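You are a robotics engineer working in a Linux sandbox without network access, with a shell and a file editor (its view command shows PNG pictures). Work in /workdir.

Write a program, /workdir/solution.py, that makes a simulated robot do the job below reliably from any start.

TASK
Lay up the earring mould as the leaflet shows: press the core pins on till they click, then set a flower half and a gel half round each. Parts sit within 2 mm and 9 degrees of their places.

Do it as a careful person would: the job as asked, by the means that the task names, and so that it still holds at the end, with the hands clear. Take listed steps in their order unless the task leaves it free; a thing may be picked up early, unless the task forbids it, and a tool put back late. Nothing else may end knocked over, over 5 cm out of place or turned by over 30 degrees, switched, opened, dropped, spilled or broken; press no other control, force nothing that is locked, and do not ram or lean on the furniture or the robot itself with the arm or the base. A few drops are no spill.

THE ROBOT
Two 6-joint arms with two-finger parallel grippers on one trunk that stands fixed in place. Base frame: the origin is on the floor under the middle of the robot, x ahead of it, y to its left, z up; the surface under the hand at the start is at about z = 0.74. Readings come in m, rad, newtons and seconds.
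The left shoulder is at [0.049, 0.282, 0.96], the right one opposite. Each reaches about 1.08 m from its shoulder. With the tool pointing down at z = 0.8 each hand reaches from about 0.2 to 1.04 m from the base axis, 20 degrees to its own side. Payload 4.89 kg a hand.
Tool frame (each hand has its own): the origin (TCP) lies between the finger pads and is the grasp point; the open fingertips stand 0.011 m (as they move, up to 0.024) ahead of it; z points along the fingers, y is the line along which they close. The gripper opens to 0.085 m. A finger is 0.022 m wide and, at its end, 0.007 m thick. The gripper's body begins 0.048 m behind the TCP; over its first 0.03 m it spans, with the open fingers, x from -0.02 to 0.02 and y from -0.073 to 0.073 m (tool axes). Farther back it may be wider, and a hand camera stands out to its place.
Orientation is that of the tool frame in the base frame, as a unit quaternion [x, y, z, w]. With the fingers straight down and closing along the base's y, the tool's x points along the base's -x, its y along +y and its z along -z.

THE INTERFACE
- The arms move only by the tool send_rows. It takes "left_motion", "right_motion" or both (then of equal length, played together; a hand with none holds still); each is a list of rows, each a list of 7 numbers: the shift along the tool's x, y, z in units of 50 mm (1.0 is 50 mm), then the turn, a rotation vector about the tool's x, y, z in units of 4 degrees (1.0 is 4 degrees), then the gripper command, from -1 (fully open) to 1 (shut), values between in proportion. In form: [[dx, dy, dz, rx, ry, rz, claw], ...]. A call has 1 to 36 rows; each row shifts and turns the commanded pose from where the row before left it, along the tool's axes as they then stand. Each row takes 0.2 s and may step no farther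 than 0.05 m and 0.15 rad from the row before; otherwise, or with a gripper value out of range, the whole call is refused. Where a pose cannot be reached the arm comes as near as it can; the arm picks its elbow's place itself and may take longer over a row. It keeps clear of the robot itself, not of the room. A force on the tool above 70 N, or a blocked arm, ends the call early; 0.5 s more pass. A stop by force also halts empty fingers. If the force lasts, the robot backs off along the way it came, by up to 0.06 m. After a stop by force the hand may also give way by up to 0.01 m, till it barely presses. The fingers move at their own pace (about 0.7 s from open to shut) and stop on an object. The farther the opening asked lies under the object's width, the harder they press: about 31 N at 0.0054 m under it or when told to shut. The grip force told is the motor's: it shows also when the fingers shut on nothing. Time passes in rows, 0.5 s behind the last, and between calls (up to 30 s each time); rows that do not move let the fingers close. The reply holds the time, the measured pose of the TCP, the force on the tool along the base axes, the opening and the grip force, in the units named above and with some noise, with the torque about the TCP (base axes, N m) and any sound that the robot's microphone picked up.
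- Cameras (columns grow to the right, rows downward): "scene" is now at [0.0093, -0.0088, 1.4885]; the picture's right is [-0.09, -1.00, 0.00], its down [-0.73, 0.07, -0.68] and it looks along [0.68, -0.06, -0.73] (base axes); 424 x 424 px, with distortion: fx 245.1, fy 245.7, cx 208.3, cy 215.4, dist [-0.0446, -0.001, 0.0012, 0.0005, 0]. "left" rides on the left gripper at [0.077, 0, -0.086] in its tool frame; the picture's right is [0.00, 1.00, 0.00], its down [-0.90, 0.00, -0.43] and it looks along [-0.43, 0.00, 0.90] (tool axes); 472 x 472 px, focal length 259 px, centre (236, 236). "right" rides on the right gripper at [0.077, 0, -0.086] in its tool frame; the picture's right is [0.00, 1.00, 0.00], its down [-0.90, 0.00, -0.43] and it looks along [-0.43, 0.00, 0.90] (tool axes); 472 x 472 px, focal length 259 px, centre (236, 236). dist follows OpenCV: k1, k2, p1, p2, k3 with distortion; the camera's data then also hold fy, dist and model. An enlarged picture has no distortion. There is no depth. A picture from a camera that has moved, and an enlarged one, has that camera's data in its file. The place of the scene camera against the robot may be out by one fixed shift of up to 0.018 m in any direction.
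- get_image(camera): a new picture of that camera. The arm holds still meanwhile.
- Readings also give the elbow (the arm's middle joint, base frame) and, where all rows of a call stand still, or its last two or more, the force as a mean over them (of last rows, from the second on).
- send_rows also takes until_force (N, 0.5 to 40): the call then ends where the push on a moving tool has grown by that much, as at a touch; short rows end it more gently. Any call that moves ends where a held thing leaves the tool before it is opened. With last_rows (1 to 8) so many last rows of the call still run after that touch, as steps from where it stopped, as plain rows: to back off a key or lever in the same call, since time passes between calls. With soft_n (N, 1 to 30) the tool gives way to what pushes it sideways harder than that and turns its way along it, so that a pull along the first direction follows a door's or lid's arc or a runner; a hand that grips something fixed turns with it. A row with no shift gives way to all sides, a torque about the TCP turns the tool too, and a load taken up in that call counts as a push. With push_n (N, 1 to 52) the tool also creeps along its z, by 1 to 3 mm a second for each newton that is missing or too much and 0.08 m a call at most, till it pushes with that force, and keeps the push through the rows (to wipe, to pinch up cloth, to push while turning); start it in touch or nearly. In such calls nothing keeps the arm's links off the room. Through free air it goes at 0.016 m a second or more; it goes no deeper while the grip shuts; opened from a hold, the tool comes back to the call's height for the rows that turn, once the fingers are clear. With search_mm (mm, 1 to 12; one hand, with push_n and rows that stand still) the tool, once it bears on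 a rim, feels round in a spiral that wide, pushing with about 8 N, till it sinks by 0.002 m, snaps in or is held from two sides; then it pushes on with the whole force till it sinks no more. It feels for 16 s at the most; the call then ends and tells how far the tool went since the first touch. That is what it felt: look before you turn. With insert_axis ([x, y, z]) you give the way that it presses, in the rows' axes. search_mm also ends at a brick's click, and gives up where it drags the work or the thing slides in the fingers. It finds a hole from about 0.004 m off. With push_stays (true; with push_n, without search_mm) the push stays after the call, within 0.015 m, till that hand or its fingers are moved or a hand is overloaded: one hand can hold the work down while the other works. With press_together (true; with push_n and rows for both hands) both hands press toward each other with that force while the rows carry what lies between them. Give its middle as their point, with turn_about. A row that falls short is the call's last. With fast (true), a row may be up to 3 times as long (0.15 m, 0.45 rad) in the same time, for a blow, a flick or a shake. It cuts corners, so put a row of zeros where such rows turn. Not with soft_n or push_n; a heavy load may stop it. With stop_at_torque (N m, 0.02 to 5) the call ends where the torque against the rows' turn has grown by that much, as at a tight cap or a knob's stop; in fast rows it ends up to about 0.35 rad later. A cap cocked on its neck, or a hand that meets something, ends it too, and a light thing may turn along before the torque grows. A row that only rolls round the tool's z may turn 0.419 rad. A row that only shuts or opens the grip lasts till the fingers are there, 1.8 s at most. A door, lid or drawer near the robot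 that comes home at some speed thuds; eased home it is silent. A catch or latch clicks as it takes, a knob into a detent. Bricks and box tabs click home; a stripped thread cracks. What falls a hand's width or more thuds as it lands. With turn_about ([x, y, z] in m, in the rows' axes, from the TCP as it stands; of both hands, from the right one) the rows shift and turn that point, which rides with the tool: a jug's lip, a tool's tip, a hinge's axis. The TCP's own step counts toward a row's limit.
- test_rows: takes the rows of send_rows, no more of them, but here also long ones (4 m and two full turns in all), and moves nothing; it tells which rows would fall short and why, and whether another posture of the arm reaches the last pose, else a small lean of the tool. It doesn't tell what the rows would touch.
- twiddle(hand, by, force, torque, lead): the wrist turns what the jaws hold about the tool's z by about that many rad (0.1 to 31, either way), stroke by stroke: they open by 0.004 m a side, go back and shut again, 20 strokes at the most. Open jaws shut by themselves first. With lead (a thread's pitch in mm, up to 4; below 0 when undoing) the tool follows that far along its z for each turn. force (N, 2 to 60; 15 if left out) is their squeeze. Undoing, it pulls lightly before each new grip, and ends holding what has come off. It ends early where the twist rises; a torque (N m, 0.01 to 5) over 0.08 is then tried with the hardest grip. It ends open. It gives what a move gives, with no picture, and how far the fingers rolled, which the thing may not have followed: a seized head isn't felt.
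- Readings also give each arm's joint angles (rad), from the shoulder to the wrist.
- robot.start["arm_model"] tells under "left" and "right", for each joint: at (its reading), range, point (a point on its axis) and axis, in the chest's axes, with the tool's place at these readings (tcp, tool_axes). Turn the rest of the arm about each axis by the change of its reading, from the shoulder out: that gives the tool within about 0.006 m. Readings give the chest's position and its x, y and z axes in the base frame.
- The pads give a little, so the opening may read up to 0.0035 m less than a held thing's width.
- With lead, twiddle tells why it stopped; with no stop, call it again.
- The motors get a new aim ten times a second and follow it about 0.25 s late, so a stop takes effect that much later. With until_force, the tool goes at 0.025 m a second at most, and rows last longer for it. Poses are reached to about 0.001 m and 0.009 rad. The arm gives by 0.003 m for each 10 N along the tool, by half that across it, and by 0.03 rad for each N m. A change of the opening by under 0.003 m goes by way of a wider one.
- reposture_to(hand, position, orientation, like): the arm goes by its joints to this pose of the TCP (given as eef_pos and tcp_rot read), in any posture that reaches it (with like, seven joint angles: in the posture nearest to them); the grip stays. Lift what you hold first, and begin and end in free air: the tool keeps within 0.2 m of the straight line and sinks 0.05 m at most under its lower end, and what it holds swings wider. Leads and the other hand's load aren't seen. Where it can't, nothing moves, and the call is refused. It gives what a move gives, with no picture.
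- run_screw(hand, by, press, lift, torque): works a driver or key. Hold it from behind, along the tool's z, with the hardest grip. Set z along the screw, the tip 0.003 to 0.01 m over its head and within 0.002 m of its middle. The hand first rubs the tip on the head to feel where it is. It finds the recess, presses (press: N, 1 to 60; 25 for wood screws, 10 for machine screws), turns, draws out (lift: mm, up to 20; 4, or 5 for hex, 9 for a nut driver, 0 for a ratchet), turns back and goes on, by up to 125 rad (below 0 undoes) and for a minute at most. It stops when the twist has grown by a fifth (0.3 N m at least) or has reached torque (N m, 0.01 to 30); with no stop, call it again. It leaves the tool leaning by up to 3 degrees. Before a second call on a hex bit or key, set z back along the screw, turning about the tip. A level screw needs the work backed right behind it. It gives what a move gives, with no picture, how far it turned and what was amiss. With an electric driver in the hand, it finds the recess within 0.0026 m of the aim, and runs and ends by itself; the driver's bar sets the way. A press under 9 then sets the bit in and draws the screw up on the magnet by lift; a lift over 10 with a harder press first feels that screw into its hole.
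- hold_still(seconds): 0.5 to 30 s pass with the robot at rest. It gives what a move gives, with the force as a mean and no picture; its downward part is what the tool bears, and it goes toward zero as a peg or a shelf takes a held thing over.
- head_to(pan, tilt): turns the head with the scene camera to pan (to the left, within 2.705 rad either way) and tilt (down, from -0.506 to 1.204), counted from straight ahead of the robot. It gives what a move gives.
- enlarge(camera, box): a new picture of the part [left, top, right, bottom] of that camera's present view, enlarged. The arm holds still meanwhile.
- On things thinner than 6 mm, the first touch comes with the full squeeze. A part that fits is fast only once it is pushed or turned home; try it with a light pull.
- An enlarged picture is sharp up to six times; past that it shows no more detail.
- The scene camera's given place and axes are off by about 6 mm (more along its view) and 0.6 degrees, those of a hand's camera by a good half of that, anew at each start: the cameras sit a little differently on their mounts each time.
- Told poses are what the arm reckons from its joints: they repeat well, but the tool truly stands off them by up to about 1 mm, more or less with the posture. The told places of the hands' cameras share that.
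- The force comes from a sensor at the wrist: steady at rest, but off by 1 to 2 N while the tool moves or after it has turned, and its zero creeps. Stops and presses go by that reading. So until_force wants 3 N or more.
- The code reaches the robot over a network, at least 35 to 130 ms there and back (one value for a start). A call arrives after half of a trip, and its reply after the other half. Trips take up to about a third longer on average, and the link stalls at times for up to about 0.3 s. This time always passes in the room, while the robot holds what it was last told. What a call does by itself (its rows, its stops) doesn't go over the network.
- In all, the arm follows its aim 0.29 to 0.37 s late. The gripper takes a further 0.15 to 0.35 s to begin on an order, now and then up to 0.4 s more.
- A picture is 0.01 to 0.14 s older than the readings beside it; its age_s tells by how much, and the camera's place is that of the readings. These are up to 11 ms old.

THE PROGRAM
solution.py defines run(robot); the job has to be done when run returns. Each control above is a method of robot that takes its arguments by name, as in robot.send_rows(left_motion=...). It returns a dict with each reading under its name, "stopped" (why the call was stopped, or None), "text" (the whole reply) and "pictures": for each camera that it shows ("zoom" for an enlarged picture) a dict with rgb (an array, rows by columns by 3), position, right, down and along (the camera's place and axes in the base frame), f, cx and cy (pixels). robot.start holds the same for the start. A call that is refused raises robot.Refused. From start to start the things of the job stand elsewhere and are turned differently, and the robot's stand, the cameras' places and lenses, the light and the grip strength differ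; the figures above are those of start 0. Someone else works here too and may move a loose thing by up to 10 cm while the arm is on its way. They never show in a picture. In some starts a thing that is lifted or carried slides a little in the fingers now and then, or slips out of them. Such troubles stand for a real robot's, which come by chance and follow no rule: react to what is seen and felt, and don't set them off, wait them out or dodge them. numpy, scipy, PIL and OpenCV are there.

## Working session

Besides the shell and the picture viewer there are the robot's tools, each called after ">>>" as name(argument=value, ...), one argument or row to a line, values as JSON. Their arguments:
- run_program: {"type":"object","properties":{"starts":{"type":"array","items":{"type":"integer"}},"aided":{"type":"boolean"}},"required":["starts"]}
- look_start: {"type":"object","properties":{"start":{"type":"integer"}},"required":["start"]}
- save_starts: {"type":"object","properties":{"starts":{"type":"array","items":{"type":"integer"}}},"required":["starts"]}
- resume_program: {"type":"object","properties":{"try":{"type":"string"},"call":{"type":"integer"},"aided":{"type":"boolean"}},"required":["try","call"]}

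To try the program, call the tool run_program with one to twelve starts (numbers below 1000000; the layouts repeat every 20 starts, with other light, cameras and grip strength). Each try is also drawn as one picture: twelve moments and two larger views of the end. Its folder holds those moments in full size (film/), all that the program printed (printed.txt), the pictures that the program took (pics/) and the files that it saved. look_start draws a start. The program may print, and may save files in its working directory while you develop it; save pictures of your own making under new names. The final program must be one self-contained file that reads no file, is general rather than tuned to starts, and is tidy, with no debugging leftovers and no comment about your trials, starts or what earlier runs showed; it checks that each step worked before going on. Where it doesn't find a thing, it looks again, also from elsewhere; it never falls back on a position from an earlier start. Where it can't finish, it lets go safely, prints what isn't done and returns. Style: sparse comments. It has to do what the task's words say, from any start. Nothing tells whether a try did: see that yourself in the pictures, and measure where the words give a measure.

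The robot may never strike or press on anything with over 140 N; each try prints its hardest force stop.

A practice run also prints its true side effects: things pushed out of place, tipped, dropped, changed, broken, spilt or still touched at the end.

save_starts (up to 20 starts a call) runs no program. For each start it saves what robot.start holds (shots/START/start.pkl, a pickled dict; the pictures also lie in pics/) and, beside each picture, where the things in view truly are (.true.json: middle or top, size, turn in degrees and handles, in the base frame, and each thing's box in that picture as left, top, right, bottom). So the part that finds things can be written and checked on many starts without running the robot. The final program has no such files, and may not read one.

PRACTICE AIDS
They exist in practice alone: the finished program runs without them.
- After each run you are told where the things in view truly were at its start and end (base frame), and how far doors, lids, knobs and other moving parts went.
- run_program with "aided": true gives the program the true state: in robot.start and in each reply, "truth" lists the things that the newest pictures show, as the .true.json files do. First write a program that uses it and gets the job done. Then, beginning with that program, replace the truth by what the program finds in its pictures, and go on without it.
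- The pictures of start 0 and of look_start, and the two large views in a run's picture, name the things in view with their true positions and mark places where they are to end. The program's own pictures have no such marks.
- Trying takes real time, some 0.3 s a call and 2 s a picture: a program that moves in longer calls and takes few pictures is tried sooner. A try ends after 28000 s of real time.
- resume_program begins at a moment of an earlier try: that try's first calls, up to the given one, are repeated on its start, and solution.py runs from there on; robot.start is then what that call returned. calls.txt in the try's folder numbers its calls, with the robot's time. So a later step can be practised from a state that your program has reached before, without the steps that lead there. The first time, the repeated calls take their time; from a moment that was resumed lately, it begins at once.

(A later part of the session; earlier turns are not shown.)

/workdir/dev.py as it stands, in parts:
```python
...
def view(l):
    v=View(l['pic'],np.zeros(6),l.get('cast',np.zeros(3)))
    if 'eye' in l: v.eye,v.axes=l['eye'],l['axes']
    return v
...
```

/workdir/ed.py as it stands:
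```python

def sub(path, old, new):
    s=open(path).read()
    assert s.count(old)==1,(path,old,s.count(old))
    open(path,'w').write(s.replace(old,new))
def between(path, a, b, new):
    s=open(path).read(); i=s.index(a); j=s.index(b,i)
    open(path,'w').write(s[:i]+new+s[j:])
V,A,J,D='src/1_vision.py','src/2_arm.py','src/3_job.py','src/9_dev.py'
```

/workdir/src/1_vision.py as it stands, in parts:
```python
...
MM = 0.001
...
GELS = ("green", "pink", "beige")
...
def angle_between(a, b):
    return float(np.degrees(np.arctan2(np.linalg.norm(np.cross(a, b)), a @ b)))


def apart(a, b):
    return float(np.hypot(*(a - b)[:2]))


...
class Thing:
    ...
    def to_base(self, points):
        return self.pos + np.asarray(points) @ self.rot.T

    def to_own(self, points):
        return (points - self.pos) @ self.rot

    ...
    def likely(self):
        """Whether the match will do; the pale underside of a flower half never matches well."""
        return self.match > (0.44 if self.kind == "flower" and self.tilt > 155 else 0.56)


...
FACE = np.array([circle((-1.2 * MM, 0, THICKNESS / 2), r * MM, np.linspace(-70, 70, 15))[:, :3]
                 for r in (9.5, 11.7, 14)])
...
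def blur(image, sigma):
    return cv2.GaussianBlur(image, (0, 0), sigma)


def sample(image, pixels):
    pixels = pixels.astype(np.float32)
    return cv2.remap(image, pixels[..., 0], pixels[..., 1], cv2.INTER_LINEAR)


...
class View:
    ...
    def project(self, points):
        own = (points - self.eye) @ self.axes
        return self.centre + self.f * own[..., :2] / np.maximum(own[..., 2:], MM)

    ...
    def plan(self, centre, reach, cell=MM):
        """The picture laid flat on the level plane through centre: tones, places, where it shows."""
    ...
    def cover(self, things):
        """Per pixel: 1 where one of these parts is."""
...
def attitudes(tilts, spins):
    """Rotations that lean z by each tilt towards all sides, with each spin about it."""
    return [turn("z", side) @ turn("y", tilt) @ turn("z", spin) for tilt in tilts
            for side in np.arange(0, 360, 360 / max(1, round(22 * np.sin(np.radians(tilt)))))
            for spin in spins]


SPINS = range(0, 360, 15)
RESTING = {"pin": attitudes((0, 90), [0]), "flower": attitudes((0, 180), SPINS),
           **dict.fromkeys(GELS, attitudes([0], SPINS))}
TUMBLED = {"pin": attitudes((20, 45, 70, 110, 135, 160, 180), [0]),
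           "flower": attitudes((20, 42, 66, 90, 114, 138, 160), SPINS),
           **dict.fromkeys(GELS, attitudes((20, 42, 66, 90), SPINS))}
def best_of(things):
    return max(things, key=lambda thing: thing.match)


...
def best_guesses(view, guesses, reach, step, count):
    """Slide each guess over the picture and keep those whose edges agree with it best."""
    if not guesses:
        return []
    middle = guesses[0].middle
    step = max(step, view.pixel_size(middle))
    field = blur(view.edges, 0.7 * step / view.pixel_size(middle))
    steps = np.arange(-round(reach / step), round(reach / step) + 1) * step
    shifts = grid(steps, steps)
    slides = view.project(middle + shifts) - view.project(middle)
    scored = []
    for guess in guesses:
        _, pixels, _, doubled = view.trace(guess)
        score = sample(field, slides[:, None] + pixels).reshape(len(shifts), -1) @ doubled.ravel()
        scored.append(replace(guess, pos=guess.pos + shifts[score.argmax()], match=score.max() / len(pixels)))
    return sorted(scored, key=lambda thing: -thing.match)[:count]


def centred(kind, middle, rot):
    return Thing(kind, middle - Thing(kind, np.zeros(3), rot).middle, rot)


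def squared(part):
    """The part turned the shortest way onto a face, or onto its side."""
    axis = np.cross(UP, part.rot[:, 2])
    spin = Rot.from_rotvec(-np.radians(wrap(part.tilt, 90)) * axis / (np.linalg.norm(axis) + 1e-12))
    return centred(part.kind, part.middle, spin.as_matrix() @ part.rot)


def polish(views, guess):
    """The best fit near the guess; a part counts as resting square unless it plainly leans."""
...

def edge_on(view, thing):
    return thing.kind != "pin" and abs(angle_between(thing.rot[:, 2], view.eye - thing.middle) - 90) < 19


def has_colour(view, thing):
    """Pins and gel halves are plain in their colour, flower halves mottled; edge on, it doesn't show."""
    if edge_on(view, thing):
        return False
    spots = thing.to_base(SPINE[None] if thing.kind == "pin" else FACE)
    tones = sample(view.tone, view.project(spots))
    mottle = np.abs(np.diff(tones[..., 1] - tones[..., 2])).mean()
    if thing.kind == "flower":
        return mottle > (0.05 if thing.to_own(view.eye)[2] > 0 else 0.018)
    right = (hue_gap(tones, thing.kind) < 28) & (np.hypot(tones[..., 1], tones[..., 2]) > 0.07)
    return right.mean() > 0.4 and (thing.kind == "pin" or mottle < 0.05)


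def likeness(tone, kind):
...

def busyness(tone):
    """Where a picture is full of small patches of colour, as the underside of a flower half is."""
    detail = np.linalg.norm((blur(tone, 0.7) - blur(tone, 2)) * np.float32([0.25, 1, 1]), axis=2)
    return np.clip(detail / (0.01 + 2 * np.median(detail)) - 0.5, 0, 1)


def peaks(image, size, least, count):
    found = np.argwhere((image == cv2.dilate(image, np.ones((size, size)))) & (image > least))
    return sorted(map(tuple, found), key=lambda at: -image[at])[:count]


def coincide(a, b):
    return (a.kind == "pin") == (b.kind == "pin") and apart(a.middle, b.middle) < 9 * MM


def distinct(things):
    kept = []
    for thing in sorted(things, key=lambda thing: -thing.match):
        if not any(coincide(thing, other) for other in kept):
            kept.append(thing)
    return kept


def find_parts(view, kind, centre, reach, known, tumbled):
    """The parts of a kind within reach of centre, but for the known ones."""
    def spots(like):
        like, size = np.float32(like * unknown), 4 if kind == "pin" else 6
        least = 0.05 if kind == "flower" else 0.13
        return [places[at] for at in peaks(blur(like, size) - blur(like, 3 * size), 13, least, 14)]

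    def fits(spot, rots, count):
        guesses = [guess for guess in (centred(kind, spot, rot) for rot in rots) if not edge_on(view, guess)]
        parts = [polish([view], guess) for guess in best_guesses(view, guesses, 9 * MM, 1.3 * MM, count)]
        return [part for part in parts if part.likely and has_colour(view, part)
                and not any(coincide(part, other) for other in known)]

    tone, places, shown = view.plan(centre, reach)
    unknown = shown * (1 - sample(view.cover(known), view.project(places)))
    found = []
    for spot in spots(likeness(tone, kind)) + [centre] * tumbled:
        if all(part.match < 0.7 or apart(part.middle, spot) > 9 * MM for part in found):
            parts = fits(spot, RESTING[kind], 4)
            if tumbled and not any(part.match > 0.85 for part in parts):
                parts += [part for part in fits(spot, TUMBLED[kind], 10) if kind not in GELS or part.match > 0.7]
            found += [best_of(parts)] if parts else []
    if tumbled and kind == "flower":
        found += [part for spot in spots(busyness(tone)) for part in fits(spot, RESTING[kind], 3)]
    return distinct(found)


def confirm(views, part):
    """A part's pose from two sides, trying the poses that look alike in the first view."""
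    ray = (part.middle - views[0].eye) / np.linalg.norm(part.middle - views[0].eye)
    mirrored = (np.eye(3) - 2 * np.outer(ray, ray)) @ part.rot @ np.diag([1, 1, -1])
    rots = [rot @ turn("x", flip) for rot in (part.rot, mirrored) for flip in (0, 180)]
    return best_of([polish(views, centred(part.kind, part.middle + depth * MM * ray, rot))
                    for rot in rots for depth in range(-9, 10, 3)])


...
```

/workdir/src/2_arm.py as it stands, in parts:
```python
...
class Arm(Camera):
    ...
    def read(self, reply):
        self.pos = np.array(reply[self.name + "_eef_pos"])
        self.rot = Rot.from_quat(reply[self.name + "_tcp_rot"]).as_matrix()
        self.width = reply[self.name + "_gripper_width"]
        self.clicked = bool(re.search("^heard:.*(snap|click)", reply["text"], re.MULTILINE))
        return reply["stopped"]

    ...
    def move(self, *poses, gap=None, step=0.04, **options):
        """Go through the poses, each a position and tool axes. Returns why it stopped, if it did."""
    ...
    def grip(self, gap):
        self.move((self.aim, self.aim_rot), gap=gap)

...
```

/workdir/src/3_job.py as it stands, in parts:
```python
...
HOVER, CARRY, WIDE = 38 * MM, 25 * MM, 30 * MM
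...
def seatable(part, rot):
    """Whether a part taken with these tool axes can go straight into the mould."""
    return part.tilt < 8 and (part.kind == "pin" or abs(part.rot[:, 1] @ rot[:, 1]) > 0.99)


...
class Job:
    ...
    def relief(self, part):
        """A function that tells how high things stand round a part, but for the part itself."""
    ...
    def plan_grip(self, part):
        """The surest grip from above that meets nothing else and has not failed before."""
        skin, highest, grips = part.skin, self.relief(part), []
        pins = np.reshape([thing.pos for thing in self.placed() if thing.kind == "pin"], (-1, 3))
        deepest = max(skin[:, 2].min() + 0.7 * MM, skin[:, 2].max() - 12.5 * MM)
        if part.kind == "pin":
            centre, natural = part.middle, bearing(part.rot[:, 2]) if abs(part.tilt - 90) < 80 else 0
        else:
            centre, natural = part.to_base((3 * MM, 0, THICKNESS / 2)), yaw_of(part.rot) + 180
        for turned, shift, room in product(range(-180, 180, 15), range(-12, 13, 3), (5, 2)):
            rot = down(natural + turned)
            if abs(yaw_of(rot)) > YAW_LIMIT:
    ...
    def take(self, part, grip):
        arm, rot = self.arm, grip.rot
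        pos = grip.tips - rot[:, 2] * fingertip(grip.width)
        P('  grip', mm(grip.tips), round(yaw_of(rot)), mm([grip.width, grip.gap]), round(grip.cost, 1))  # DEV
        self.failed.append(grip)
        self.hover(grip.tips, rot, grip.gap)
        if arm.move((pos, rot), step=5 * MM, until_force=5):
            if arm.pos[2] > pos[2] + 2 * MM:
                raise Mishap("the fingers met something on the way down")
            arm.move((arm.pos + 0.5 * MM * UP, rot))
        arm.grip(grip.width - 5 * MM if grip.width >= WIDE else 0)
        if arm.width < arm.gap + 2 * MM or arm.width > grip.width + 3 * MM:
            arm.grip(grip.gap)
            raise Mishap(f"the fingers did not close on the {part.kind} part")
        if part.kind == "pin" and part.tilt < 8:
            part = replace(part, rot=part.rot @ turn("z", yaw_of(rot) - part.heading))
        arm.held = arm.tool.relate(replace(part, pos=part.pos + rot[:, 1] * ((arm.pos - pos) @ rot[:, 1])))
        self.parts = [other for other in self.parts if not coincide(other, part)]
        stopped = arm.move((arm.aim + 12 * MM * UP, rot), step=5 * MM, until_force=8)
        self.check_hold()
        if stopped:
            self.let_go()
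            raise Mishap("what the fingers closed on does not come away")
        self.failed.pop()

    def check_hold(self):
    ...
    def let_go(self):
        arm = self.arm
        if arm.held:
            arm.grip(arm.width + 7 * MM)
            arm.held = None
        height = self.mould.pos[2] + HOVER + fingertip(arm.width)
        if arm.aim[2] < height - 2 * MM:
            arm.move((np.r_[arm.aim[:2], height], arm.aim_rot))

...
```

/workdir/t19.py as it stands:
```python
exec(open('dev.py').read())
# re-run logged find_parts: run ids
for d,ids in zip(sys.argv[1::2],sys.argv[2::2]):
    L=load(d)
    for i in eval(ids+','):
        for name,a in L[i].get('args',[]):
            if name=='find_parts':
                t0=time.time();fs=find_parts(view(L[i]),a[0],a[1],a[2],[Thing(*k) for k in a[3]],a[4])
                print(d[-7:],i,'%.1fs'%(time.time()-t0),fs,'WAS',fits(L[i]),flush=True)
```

View /workdir/m.png

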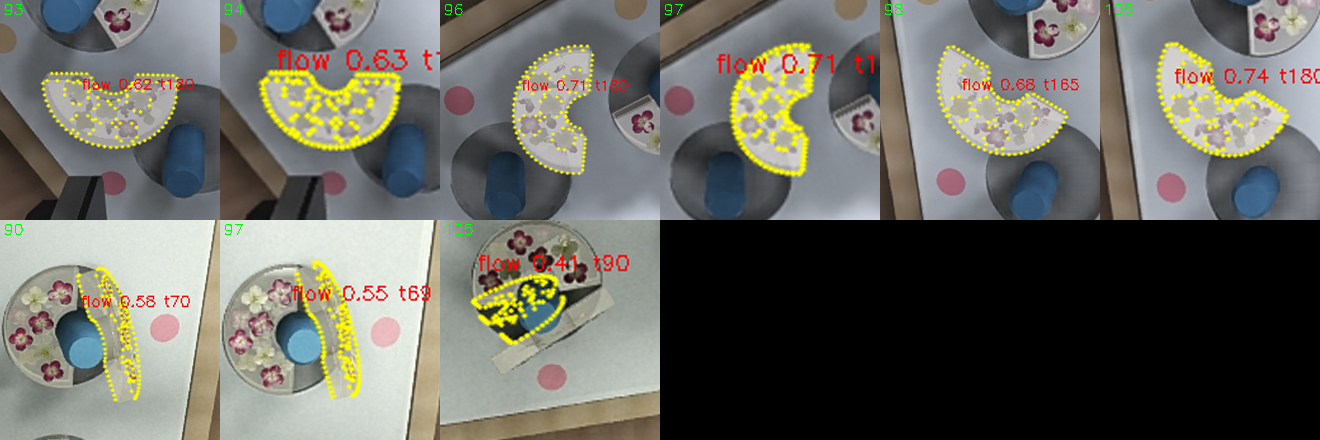

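```bash
cd /workdir; python - <<'E'
exec(open('ed.py').read())
between(V,'def busyness','def peaks','')
between(V,'def find_parts','def confirm','''def find_parts(view, kind, centre, reach, known, tumbled):
    """The parts of a kind within reach of centre, but for the known ones."""
    def is_new(part):
        return not any(coincide(part, other) for other in known)

    def guesses(spot, rots, count, slack=9 * MM):
        parts = [part for part in (centred(kind, spot, rot) for rot in rots) if not edge_on(view, part)]
        return best_guesses(view, parts, slack, 1.3 * MM, count) if parts else []

    def fits(parts):
        parts = [polish([view], part) for part in parts]
        return [part for part in parts if part.likely and has_colour(view, part) and is_new(part)]

    tone, places, shown = view.plan(centre, reach)
    like = np.float32(likeness(tone, kind) * shown * (1 - sample(view.cover(known), view.project(places))))
    size, least = 4 if kind == "pin" else 6, 0.05 if kind == "flower" else 0.13
    spots = [places[at] for at in peaks(blur(like, size) - blur(like, 3 * size), 13, least, 14)]
    found = []
    for spot in spots + [centre] * tumbled:
        if all(part.match < 0.7 or apart(part.middle, spot) > 9 * MM for part in found):
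            parts = fits(guesses(spot, RESTING[kind], 4))
            if tumbled and not any(part.match > 0.85 for part in parts):
                leaning = fits(guesses(spot, TUMBLED[kind], 10))
                parts += [part for part in leaning if kind not in GELS or part.match > 0.7]
            found += [best_of(parts)] if parts else []
    if tumbled and kind == "flower":
        # An overturned one has too little colour to stand out, so its edges are tried all over.
        spots = places[13::26, 13::26][shown[13::26, 13::26]]
        overturned = [part for spot in spots for part in guesses(spot, OVERTURNED, 2, 13 * MM)]
        found += fits(distinct(filter(is_new, overturned))[:8])
    return distinct(found)


''')
sub(V,'''    if not guesses:
        return []
''','')
between(V,'RESTING = ','TUMBLED = ','''UPRIGHT, OVERTURNED = attitudes([0], SPINS), attitudes([180], SPINS)
RESTING = {"pin": attitudes((0, 90), [0]), "flower": UPRIGHT + OVERTURNED, **dict.fromkeys(GELS, UPRIGHT)}
''')
sub(V,'''"""Whether the match will do; the pale underside of a flower half never matches well."""
        return self.match > (0.44 if self.kind == "flower" and self.tilt > 155 else 0.56)''','''"""Whether the match will do; a flower half matches well only with its blossoms up."""
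        return self.match > (np.interp(self.tilt, (30, 70, 170), (0.56, 0.5, 0.44))
                             if self.kind == "flower" else 0.56)''')
sub(V,'''        return mottle > (0.05 if thing.to_own(view.eye)[2] > 0 else 0.018)''','''        return mottle > (0.05 if slant(view, thing) < 90 and thing.tilt < 45 else 0.018)''')
between(V,'def edge_on','def has_colour','''def slant(view, thing):
    return angle_between(thing.rot[:, 2], view.eye - thing.middle)


def edge_on(view, thing):
    return thing.kind != "pin" and abs(slant(view, thing) - 90) < 19


''')
sub(J,'''        arm.grip(grip.width - 5 * MM if grip.width >= WIDE else 0)
''','''        gentle = part.kind != "pin" and seatable(part, rot)
        arm.grip(max(grip.width - (5 if gentle else 17) * MM, 0))
''')
sub(J,'''        self.failed.pop()
''','''        self.failed = [old for old in self.failed if apart(old.tips, grip.tips) > 0.05]
''')
sub(J,'''        skin, highest, grips = part.skin, self.relief(part), []
''','''        highest, grips = self.relief(part), []
        skin = (squared(part) if abs(part.tilt - 90) < 8 else part).skin
''')
sub(J,'''            arm.grip(arm.width + 7 * MM)
            arm.held = None
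''','''            arm.grip(arm.width + 7 * MM)
            arm.held = None
            if arm.rot[2, 2] > -0.99:
                arm.move((arm.aim - 18 * MM * arm.aim_rot[:, 2], arm.aim_rot), step=5 * MM)
''')
E
timeout 550 python t19.py runs/023_start30 92,93,94,96,105 runs/023_start32 97,125 runs/021_start21 114,115 runs/018_start9 121,123 runs/018_start14 109,112,144 runs/018_start17 127,136 runs/022_start28 73,74,75
```

```text
start30 92 3.5s [] WAS []
start30 93 11.2s [flower@[541.0, -264.2, 764.2] h-30.9 t180.0 m0.62] WAS []
start30 94 22.3s [flower@[541.4, -264.7, 763.0] h-31.2 t180.0 m0.62] WAS []
start30 96 9.5s [flower@[540.3, -263.4, 764.7] h-31.6 t180.0 m0.71] WAS []
start30 105 10.0s [flower@[540.8, -263.8, 761.1] h-31.1 t180.0 m0.75, flower@[612.0, -190.3, 760.0] h105.0 t180.0 m0.54, flower@[606.9, -251.5, 759.5] h-171.0 t180.0 m0.51, flower@[553.4, -199.6, 760.6] h-164.4 t180.0 m0.51, flower@[616.3, -257.2, 759.9] h-70.5 t180.0 m0.44] WAS []
start32 97 6.0s [flower@[565.0, -149.2, 762.8] h14.1 t180.0 m0.52, flower@[661.3, -91.8, 760.0] h99.6 t180.0 m0.49, flower@[602.0, -149.2, 761.5] h163.5 t180.0 m0.49, flower@[667.6, -146.3, 760.0] h46.1 t180.0 m0.45] WAS []
start32 125 6.4s [flower@[655.2, -99.6, 759.2] h-167.6 t180.0 m0.51, flower@[565.0, -149.3, 759.9] h15.8 t180.0 m0.51, flower@[549.6, -99.0, 759.3] h-175.4 t180.0 m0.45] WAS []
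start21 114 10.1s [flower@[702.8, -51.0, 759.9] h-161.4 t180.0 m0.49, flower@[702.8, -98.7, 760.6] h163.5 t180.0 m0.48, flower@[655.9, -74.3, 762.4] h-95.9 t180.0 m0.48, flower@[762.6, -40.9, 758.3] h95.8 t180.0 m0.46, flower@[766.7, -94.7, 758.7] h62.8 t180.0 m0.45] WAS [flower@[655.9, -74.3, 762.4] h-95.9 t180.0 m0.48]
start21 115 1.8s [flower@[656.0, -76.0, 764.0] h-96.5 t174.5 m0.52] WAS []
_start9 121 6.1s [flower@[617.7, -121.0, 760.6] h86.1 t180.0 m0.55, flower@[552.8, -199.5, 759.4] h161.5 t180.0 m0.53, flower@[515.7, -199.8, 760.1] h14.0 t180.0 m0.52, flower@[611.1, -142.1, 759.3] h104.2 t180.0 m0.51, flower@[618.3, -196.8, 759.3] h42.8 t180.0 m0.45] WAS []
_start9 123 6.3s [] WAS []
start14 109 0.0s [] WAS [green@[564.3, -210.8, 762.6] h90.0 t0.0 m0.85, pink@[699.6, -209.8, 763.1] h90.1 t0.0 m0.86, beige@[631.9, -210.4, 762.7] h90.1 t0.0 m0.82]
start14 109 11.6s [flower@[616.7, -10.6, 762.8] h74.4 t180.0 m0.50, flower@[570.8, -93.5, 762.6] h-139.8 t180.0 m0.49, flower@[701.7, -212.3, 762.7] h72.2 t180.0 m0.46, flower@[565.7, -213.1, 762.8] h69.1 t180.0 m0.45] WAS [green@[564.3, -210.8, 762.6] h90.0 t0.0 m0.85, pink@[699.6, -209.8, 763.1] h90.1 t0.0 m0.86, beige@[631.9, -210.4, 762.7] h90.1 t0.0 m0.82]
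start14 109 0.1s [green@[564.3, -210.8, 762.6] h90.0 t0.0 m0.85] WAS [green@[564.3, -210.8, 762.6] h90.0 t0.0 m0.85, pink@[699.6, -209.8, 763.1] h90.1 t0.0 m0.86, beige@[631.9, -210.4, 762.7] h90.1 t0.0 m0.82]
start14 109 0.2s [pink@[699.6, -209.8, 763.1] h90.1 t0.0 m0.86] WAS [green@[564.3, -210.8, 762.6] h90.0 t0.0 m0.85, pink@[699.6, -209.8, 763.1] h90.1 t0.0 m0.86, beige@[631.9, -210.4, 762.7] h90.1 t0.0 m0.82]
start14 109 1.1s [beige@[631.9, -210.4, 762.7] h90.1 t0.0 m0.82] WAS [green@[564.3, -210.8, 762.6] h90.0 t0.0 m0.85, pink@[699.6, -209.8, 763.1] h90.1 t0.0 m0.86, beige@[631.9, -210.4, 762.7] h90.1 t0.0 m0.82]
start14 112 8.7s [flower@[597.4, -23.1, 761.2] h72.9 t180.0 m0.58, flower@[565.3, -99.3, 760.8] h15.2 t180.0 m0.52, flower@[661.5, -41.1, 757.9] h99.7 t180.0 m0.49] WAS []
start14 144 6.1s [flower@[597.6, -22.2, 759.9] h70.2 t180.0 m0.55, flower@[564.9, -100.0, 758.4] h13.3 t180.0 m0.54, flower@[549.6, -49.2, 757.6] h-173.8 t180.0 m0.48, flower@[669.5, -50.5, 758.4] h-15.8 t180.0 m0.47, flower@[562.6, -43.9, 758.1] h38.0 t180.0 m0.45] WAS []
start17 127 0.0s [] WAS [green@[642.7, -318.5, 769.5] h89.4 t0.0 m0.86, pink@[778.2, -319.5, 769.7] h89.5 t0.0 m0.86, beige@[710.6, -319.2, 769.4] h89.5 t0.0 m0.84, beige@[693.4, -74.1, 769.6] h84.1 t0.0 m0.57]
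start17 127 15.0s [flower@[693.6, -72.2, 769.1] h84.4 t90.0 m0.67, flower@[781.0, -322.2, 769.4] h69.0 t180.0 m0.47, flower@[645.3, -321.3, 769.4] h67.9 t180.0 m0.45] WAS [green@[642.7, -318.5, 769.5] h89.4 t0.0 m0.86, pink@[778.2, -319.5, 769.7] h89.5 t0.0 m0.86, beige@[710.6, -319.2, 769.4] h89.5 t0.0 m0.84, beige@[693.4, -74.1, 769.6] h84.1 t0.0 m0.57]
start17 127 0.1s [green@[642.7, -318.5, 769.5] h89.4 t0.0 m0.86] WAS [green@[642.7, -318.5, 769.5] h89.4 t0.0 m0.86, pink@[778.2, -319.5, 769.7] h89.5 t0.0 m0.86, beige@[710.6, -319.2, 769.4] h89.5 t0.0 m0.84, beige@[693.4, -74.1, 769.6] h84.1 t0.0 m0.57]
start17 127 0.4s [pink@[778.2, -319.5, 769.7] h89.5 t0.0 m0.86] WAS [green@[642.7, -318.5, 769.5] h89.4 t0.0 m0.86, pink@[778.2, -319.5, 769.7] h89.5 t0.0 m0.86, beige@[710.6, -319.2, 769.4] h89.5 t0.0 m0.84, beige@[693.4, -74.1, 769.6] h84.1 t0.0 m0.57]
start17 127 1.1s [beige@[710.6, -319.2, 769.4] h89.5 t0.0 m0.84, beige@[693.4, -74.1, 769.6] h84.1 t0.0 m0.57] WAS [green@[642.7, -318.5, 769.5] h89.4 t0.0 m0.86, pink@[778.2, -319.5, 769.7] h89.5 t0.0 m0.86, beige@[710.6, -319.2, 769.4] h89.5 t0.0 m0.84, beige@[693.4, -74.1, 769.6] h84.1 t0.0 m0.57]
start17 136 5.8s [flower@[698.2, -76.6, 756.9] h85.0 t180.0 m0.77] WAS []
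start28 73 6.0s [flower@[552.0, -150.9, 759.6] h-166.1 t180.0 m0.48, flower@[610.8, -142.1, 759.4] h100.3 t180.0 m0.48, flower@[514.9, -199.6, 759.6] h14.6 t180.0 m0.47, flower@[605.1, -203.2, 758.1] h-174.1 t180.0 m0.47, flower@[514.4, -150.7, 758.2] h-17.9 t180.0 m0.45, flower@[557.4, -194.1, 760.6] h104.0 t180.0 m0.45] WAS [flower@[557.4, -194.1, 760.6] h104.0 t180.0 m0.45]
start28 74 3.3s [] WAS []
start28 75 8.5s [flower@[509.5, -136.3, 751.7] h29.7 t172.2 m0.46] WAS []
```

```bash
cd /workdir; python - <<'E'
exec(open('ed.py').read())
sub(V,'''        return not any(coincide(part, other) for other in known)
''','''        doubtful = kind == "flower" and part.tilt > 30 and part.match < 0.6
        hidden = doubtful and sample(cover, view.project(part.to_base(FACE))).mean() > 0.35
        return not hidden and not any(coincide(part, other) for other in known)
''')
sub(V,'''    like = np.float32(likeness(tone, kind) * shown * (1 - sample(view.cover(known), view.project(places))))
''','''    cover = view.cover(known)
    like = np.float32(likeness(tone, kind) * shown * (1 - sample(cover, view.project(places))))
''')
E
sed -i "s/,'WAS',fits(L\[i\])//" t19.py
timeout 550 python t19.py runs/023_start30 93,105 runs/023_start32 97,125 runs/021_start21 114 runs/022_start21 86,87,84 runs/018_start9 121 runs/018_start14 112,144 runs/022_start28 73,75
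```

```text
start30 93 11.4s [flower@[541.0, -264.2, 764.2] h-30.9 t180.0 m0.62]
start30 105 10.1s [flower@[540.8, -263.8, 761.1] h-31.1 t180.0 m0.75]
start32 97 6.0s []
start32 125 5.9s []
start21 114 10.4s [flower@[655.9, -74.3, 762.4] h-95.9 t180.0 m0.48, flower@[766.7, -94.7, 758.7] h62.8 t180.0 m0.45]
start21 86 6.4s [flower@[713.6, -68.1, 765.5] h-112.2 t169.5 m0.51, flower@[710.7, -55.9, 759.9] h-88.4 t180.0 m0.45]
start21 87 4.8s [flower@[713.7, -68.8, 766.0] h-111.6 t170.2 m0.49]
start21 84 8.2s [flower@[713.3, -68.6, 766.9] h-112.6 t171.6 m0.46]
_start9 121 5.8s [flower@[617.7, -121.0, 760.6] h86.1 t180.0 m0.55]
start14 112 8.7s [flower@[597.4, -23.1, 761.2] h72.9 t180.0 m0.58]
start14 144 5.8s [flower@[597.6, -22.2, 759.9] h70.2 t180.0 m0.55]
start28 73 5.7s [flower@[557.4, -194.1, 760.6] h104.0 t180.0 m0.45]
start28 75 8.1s []
```

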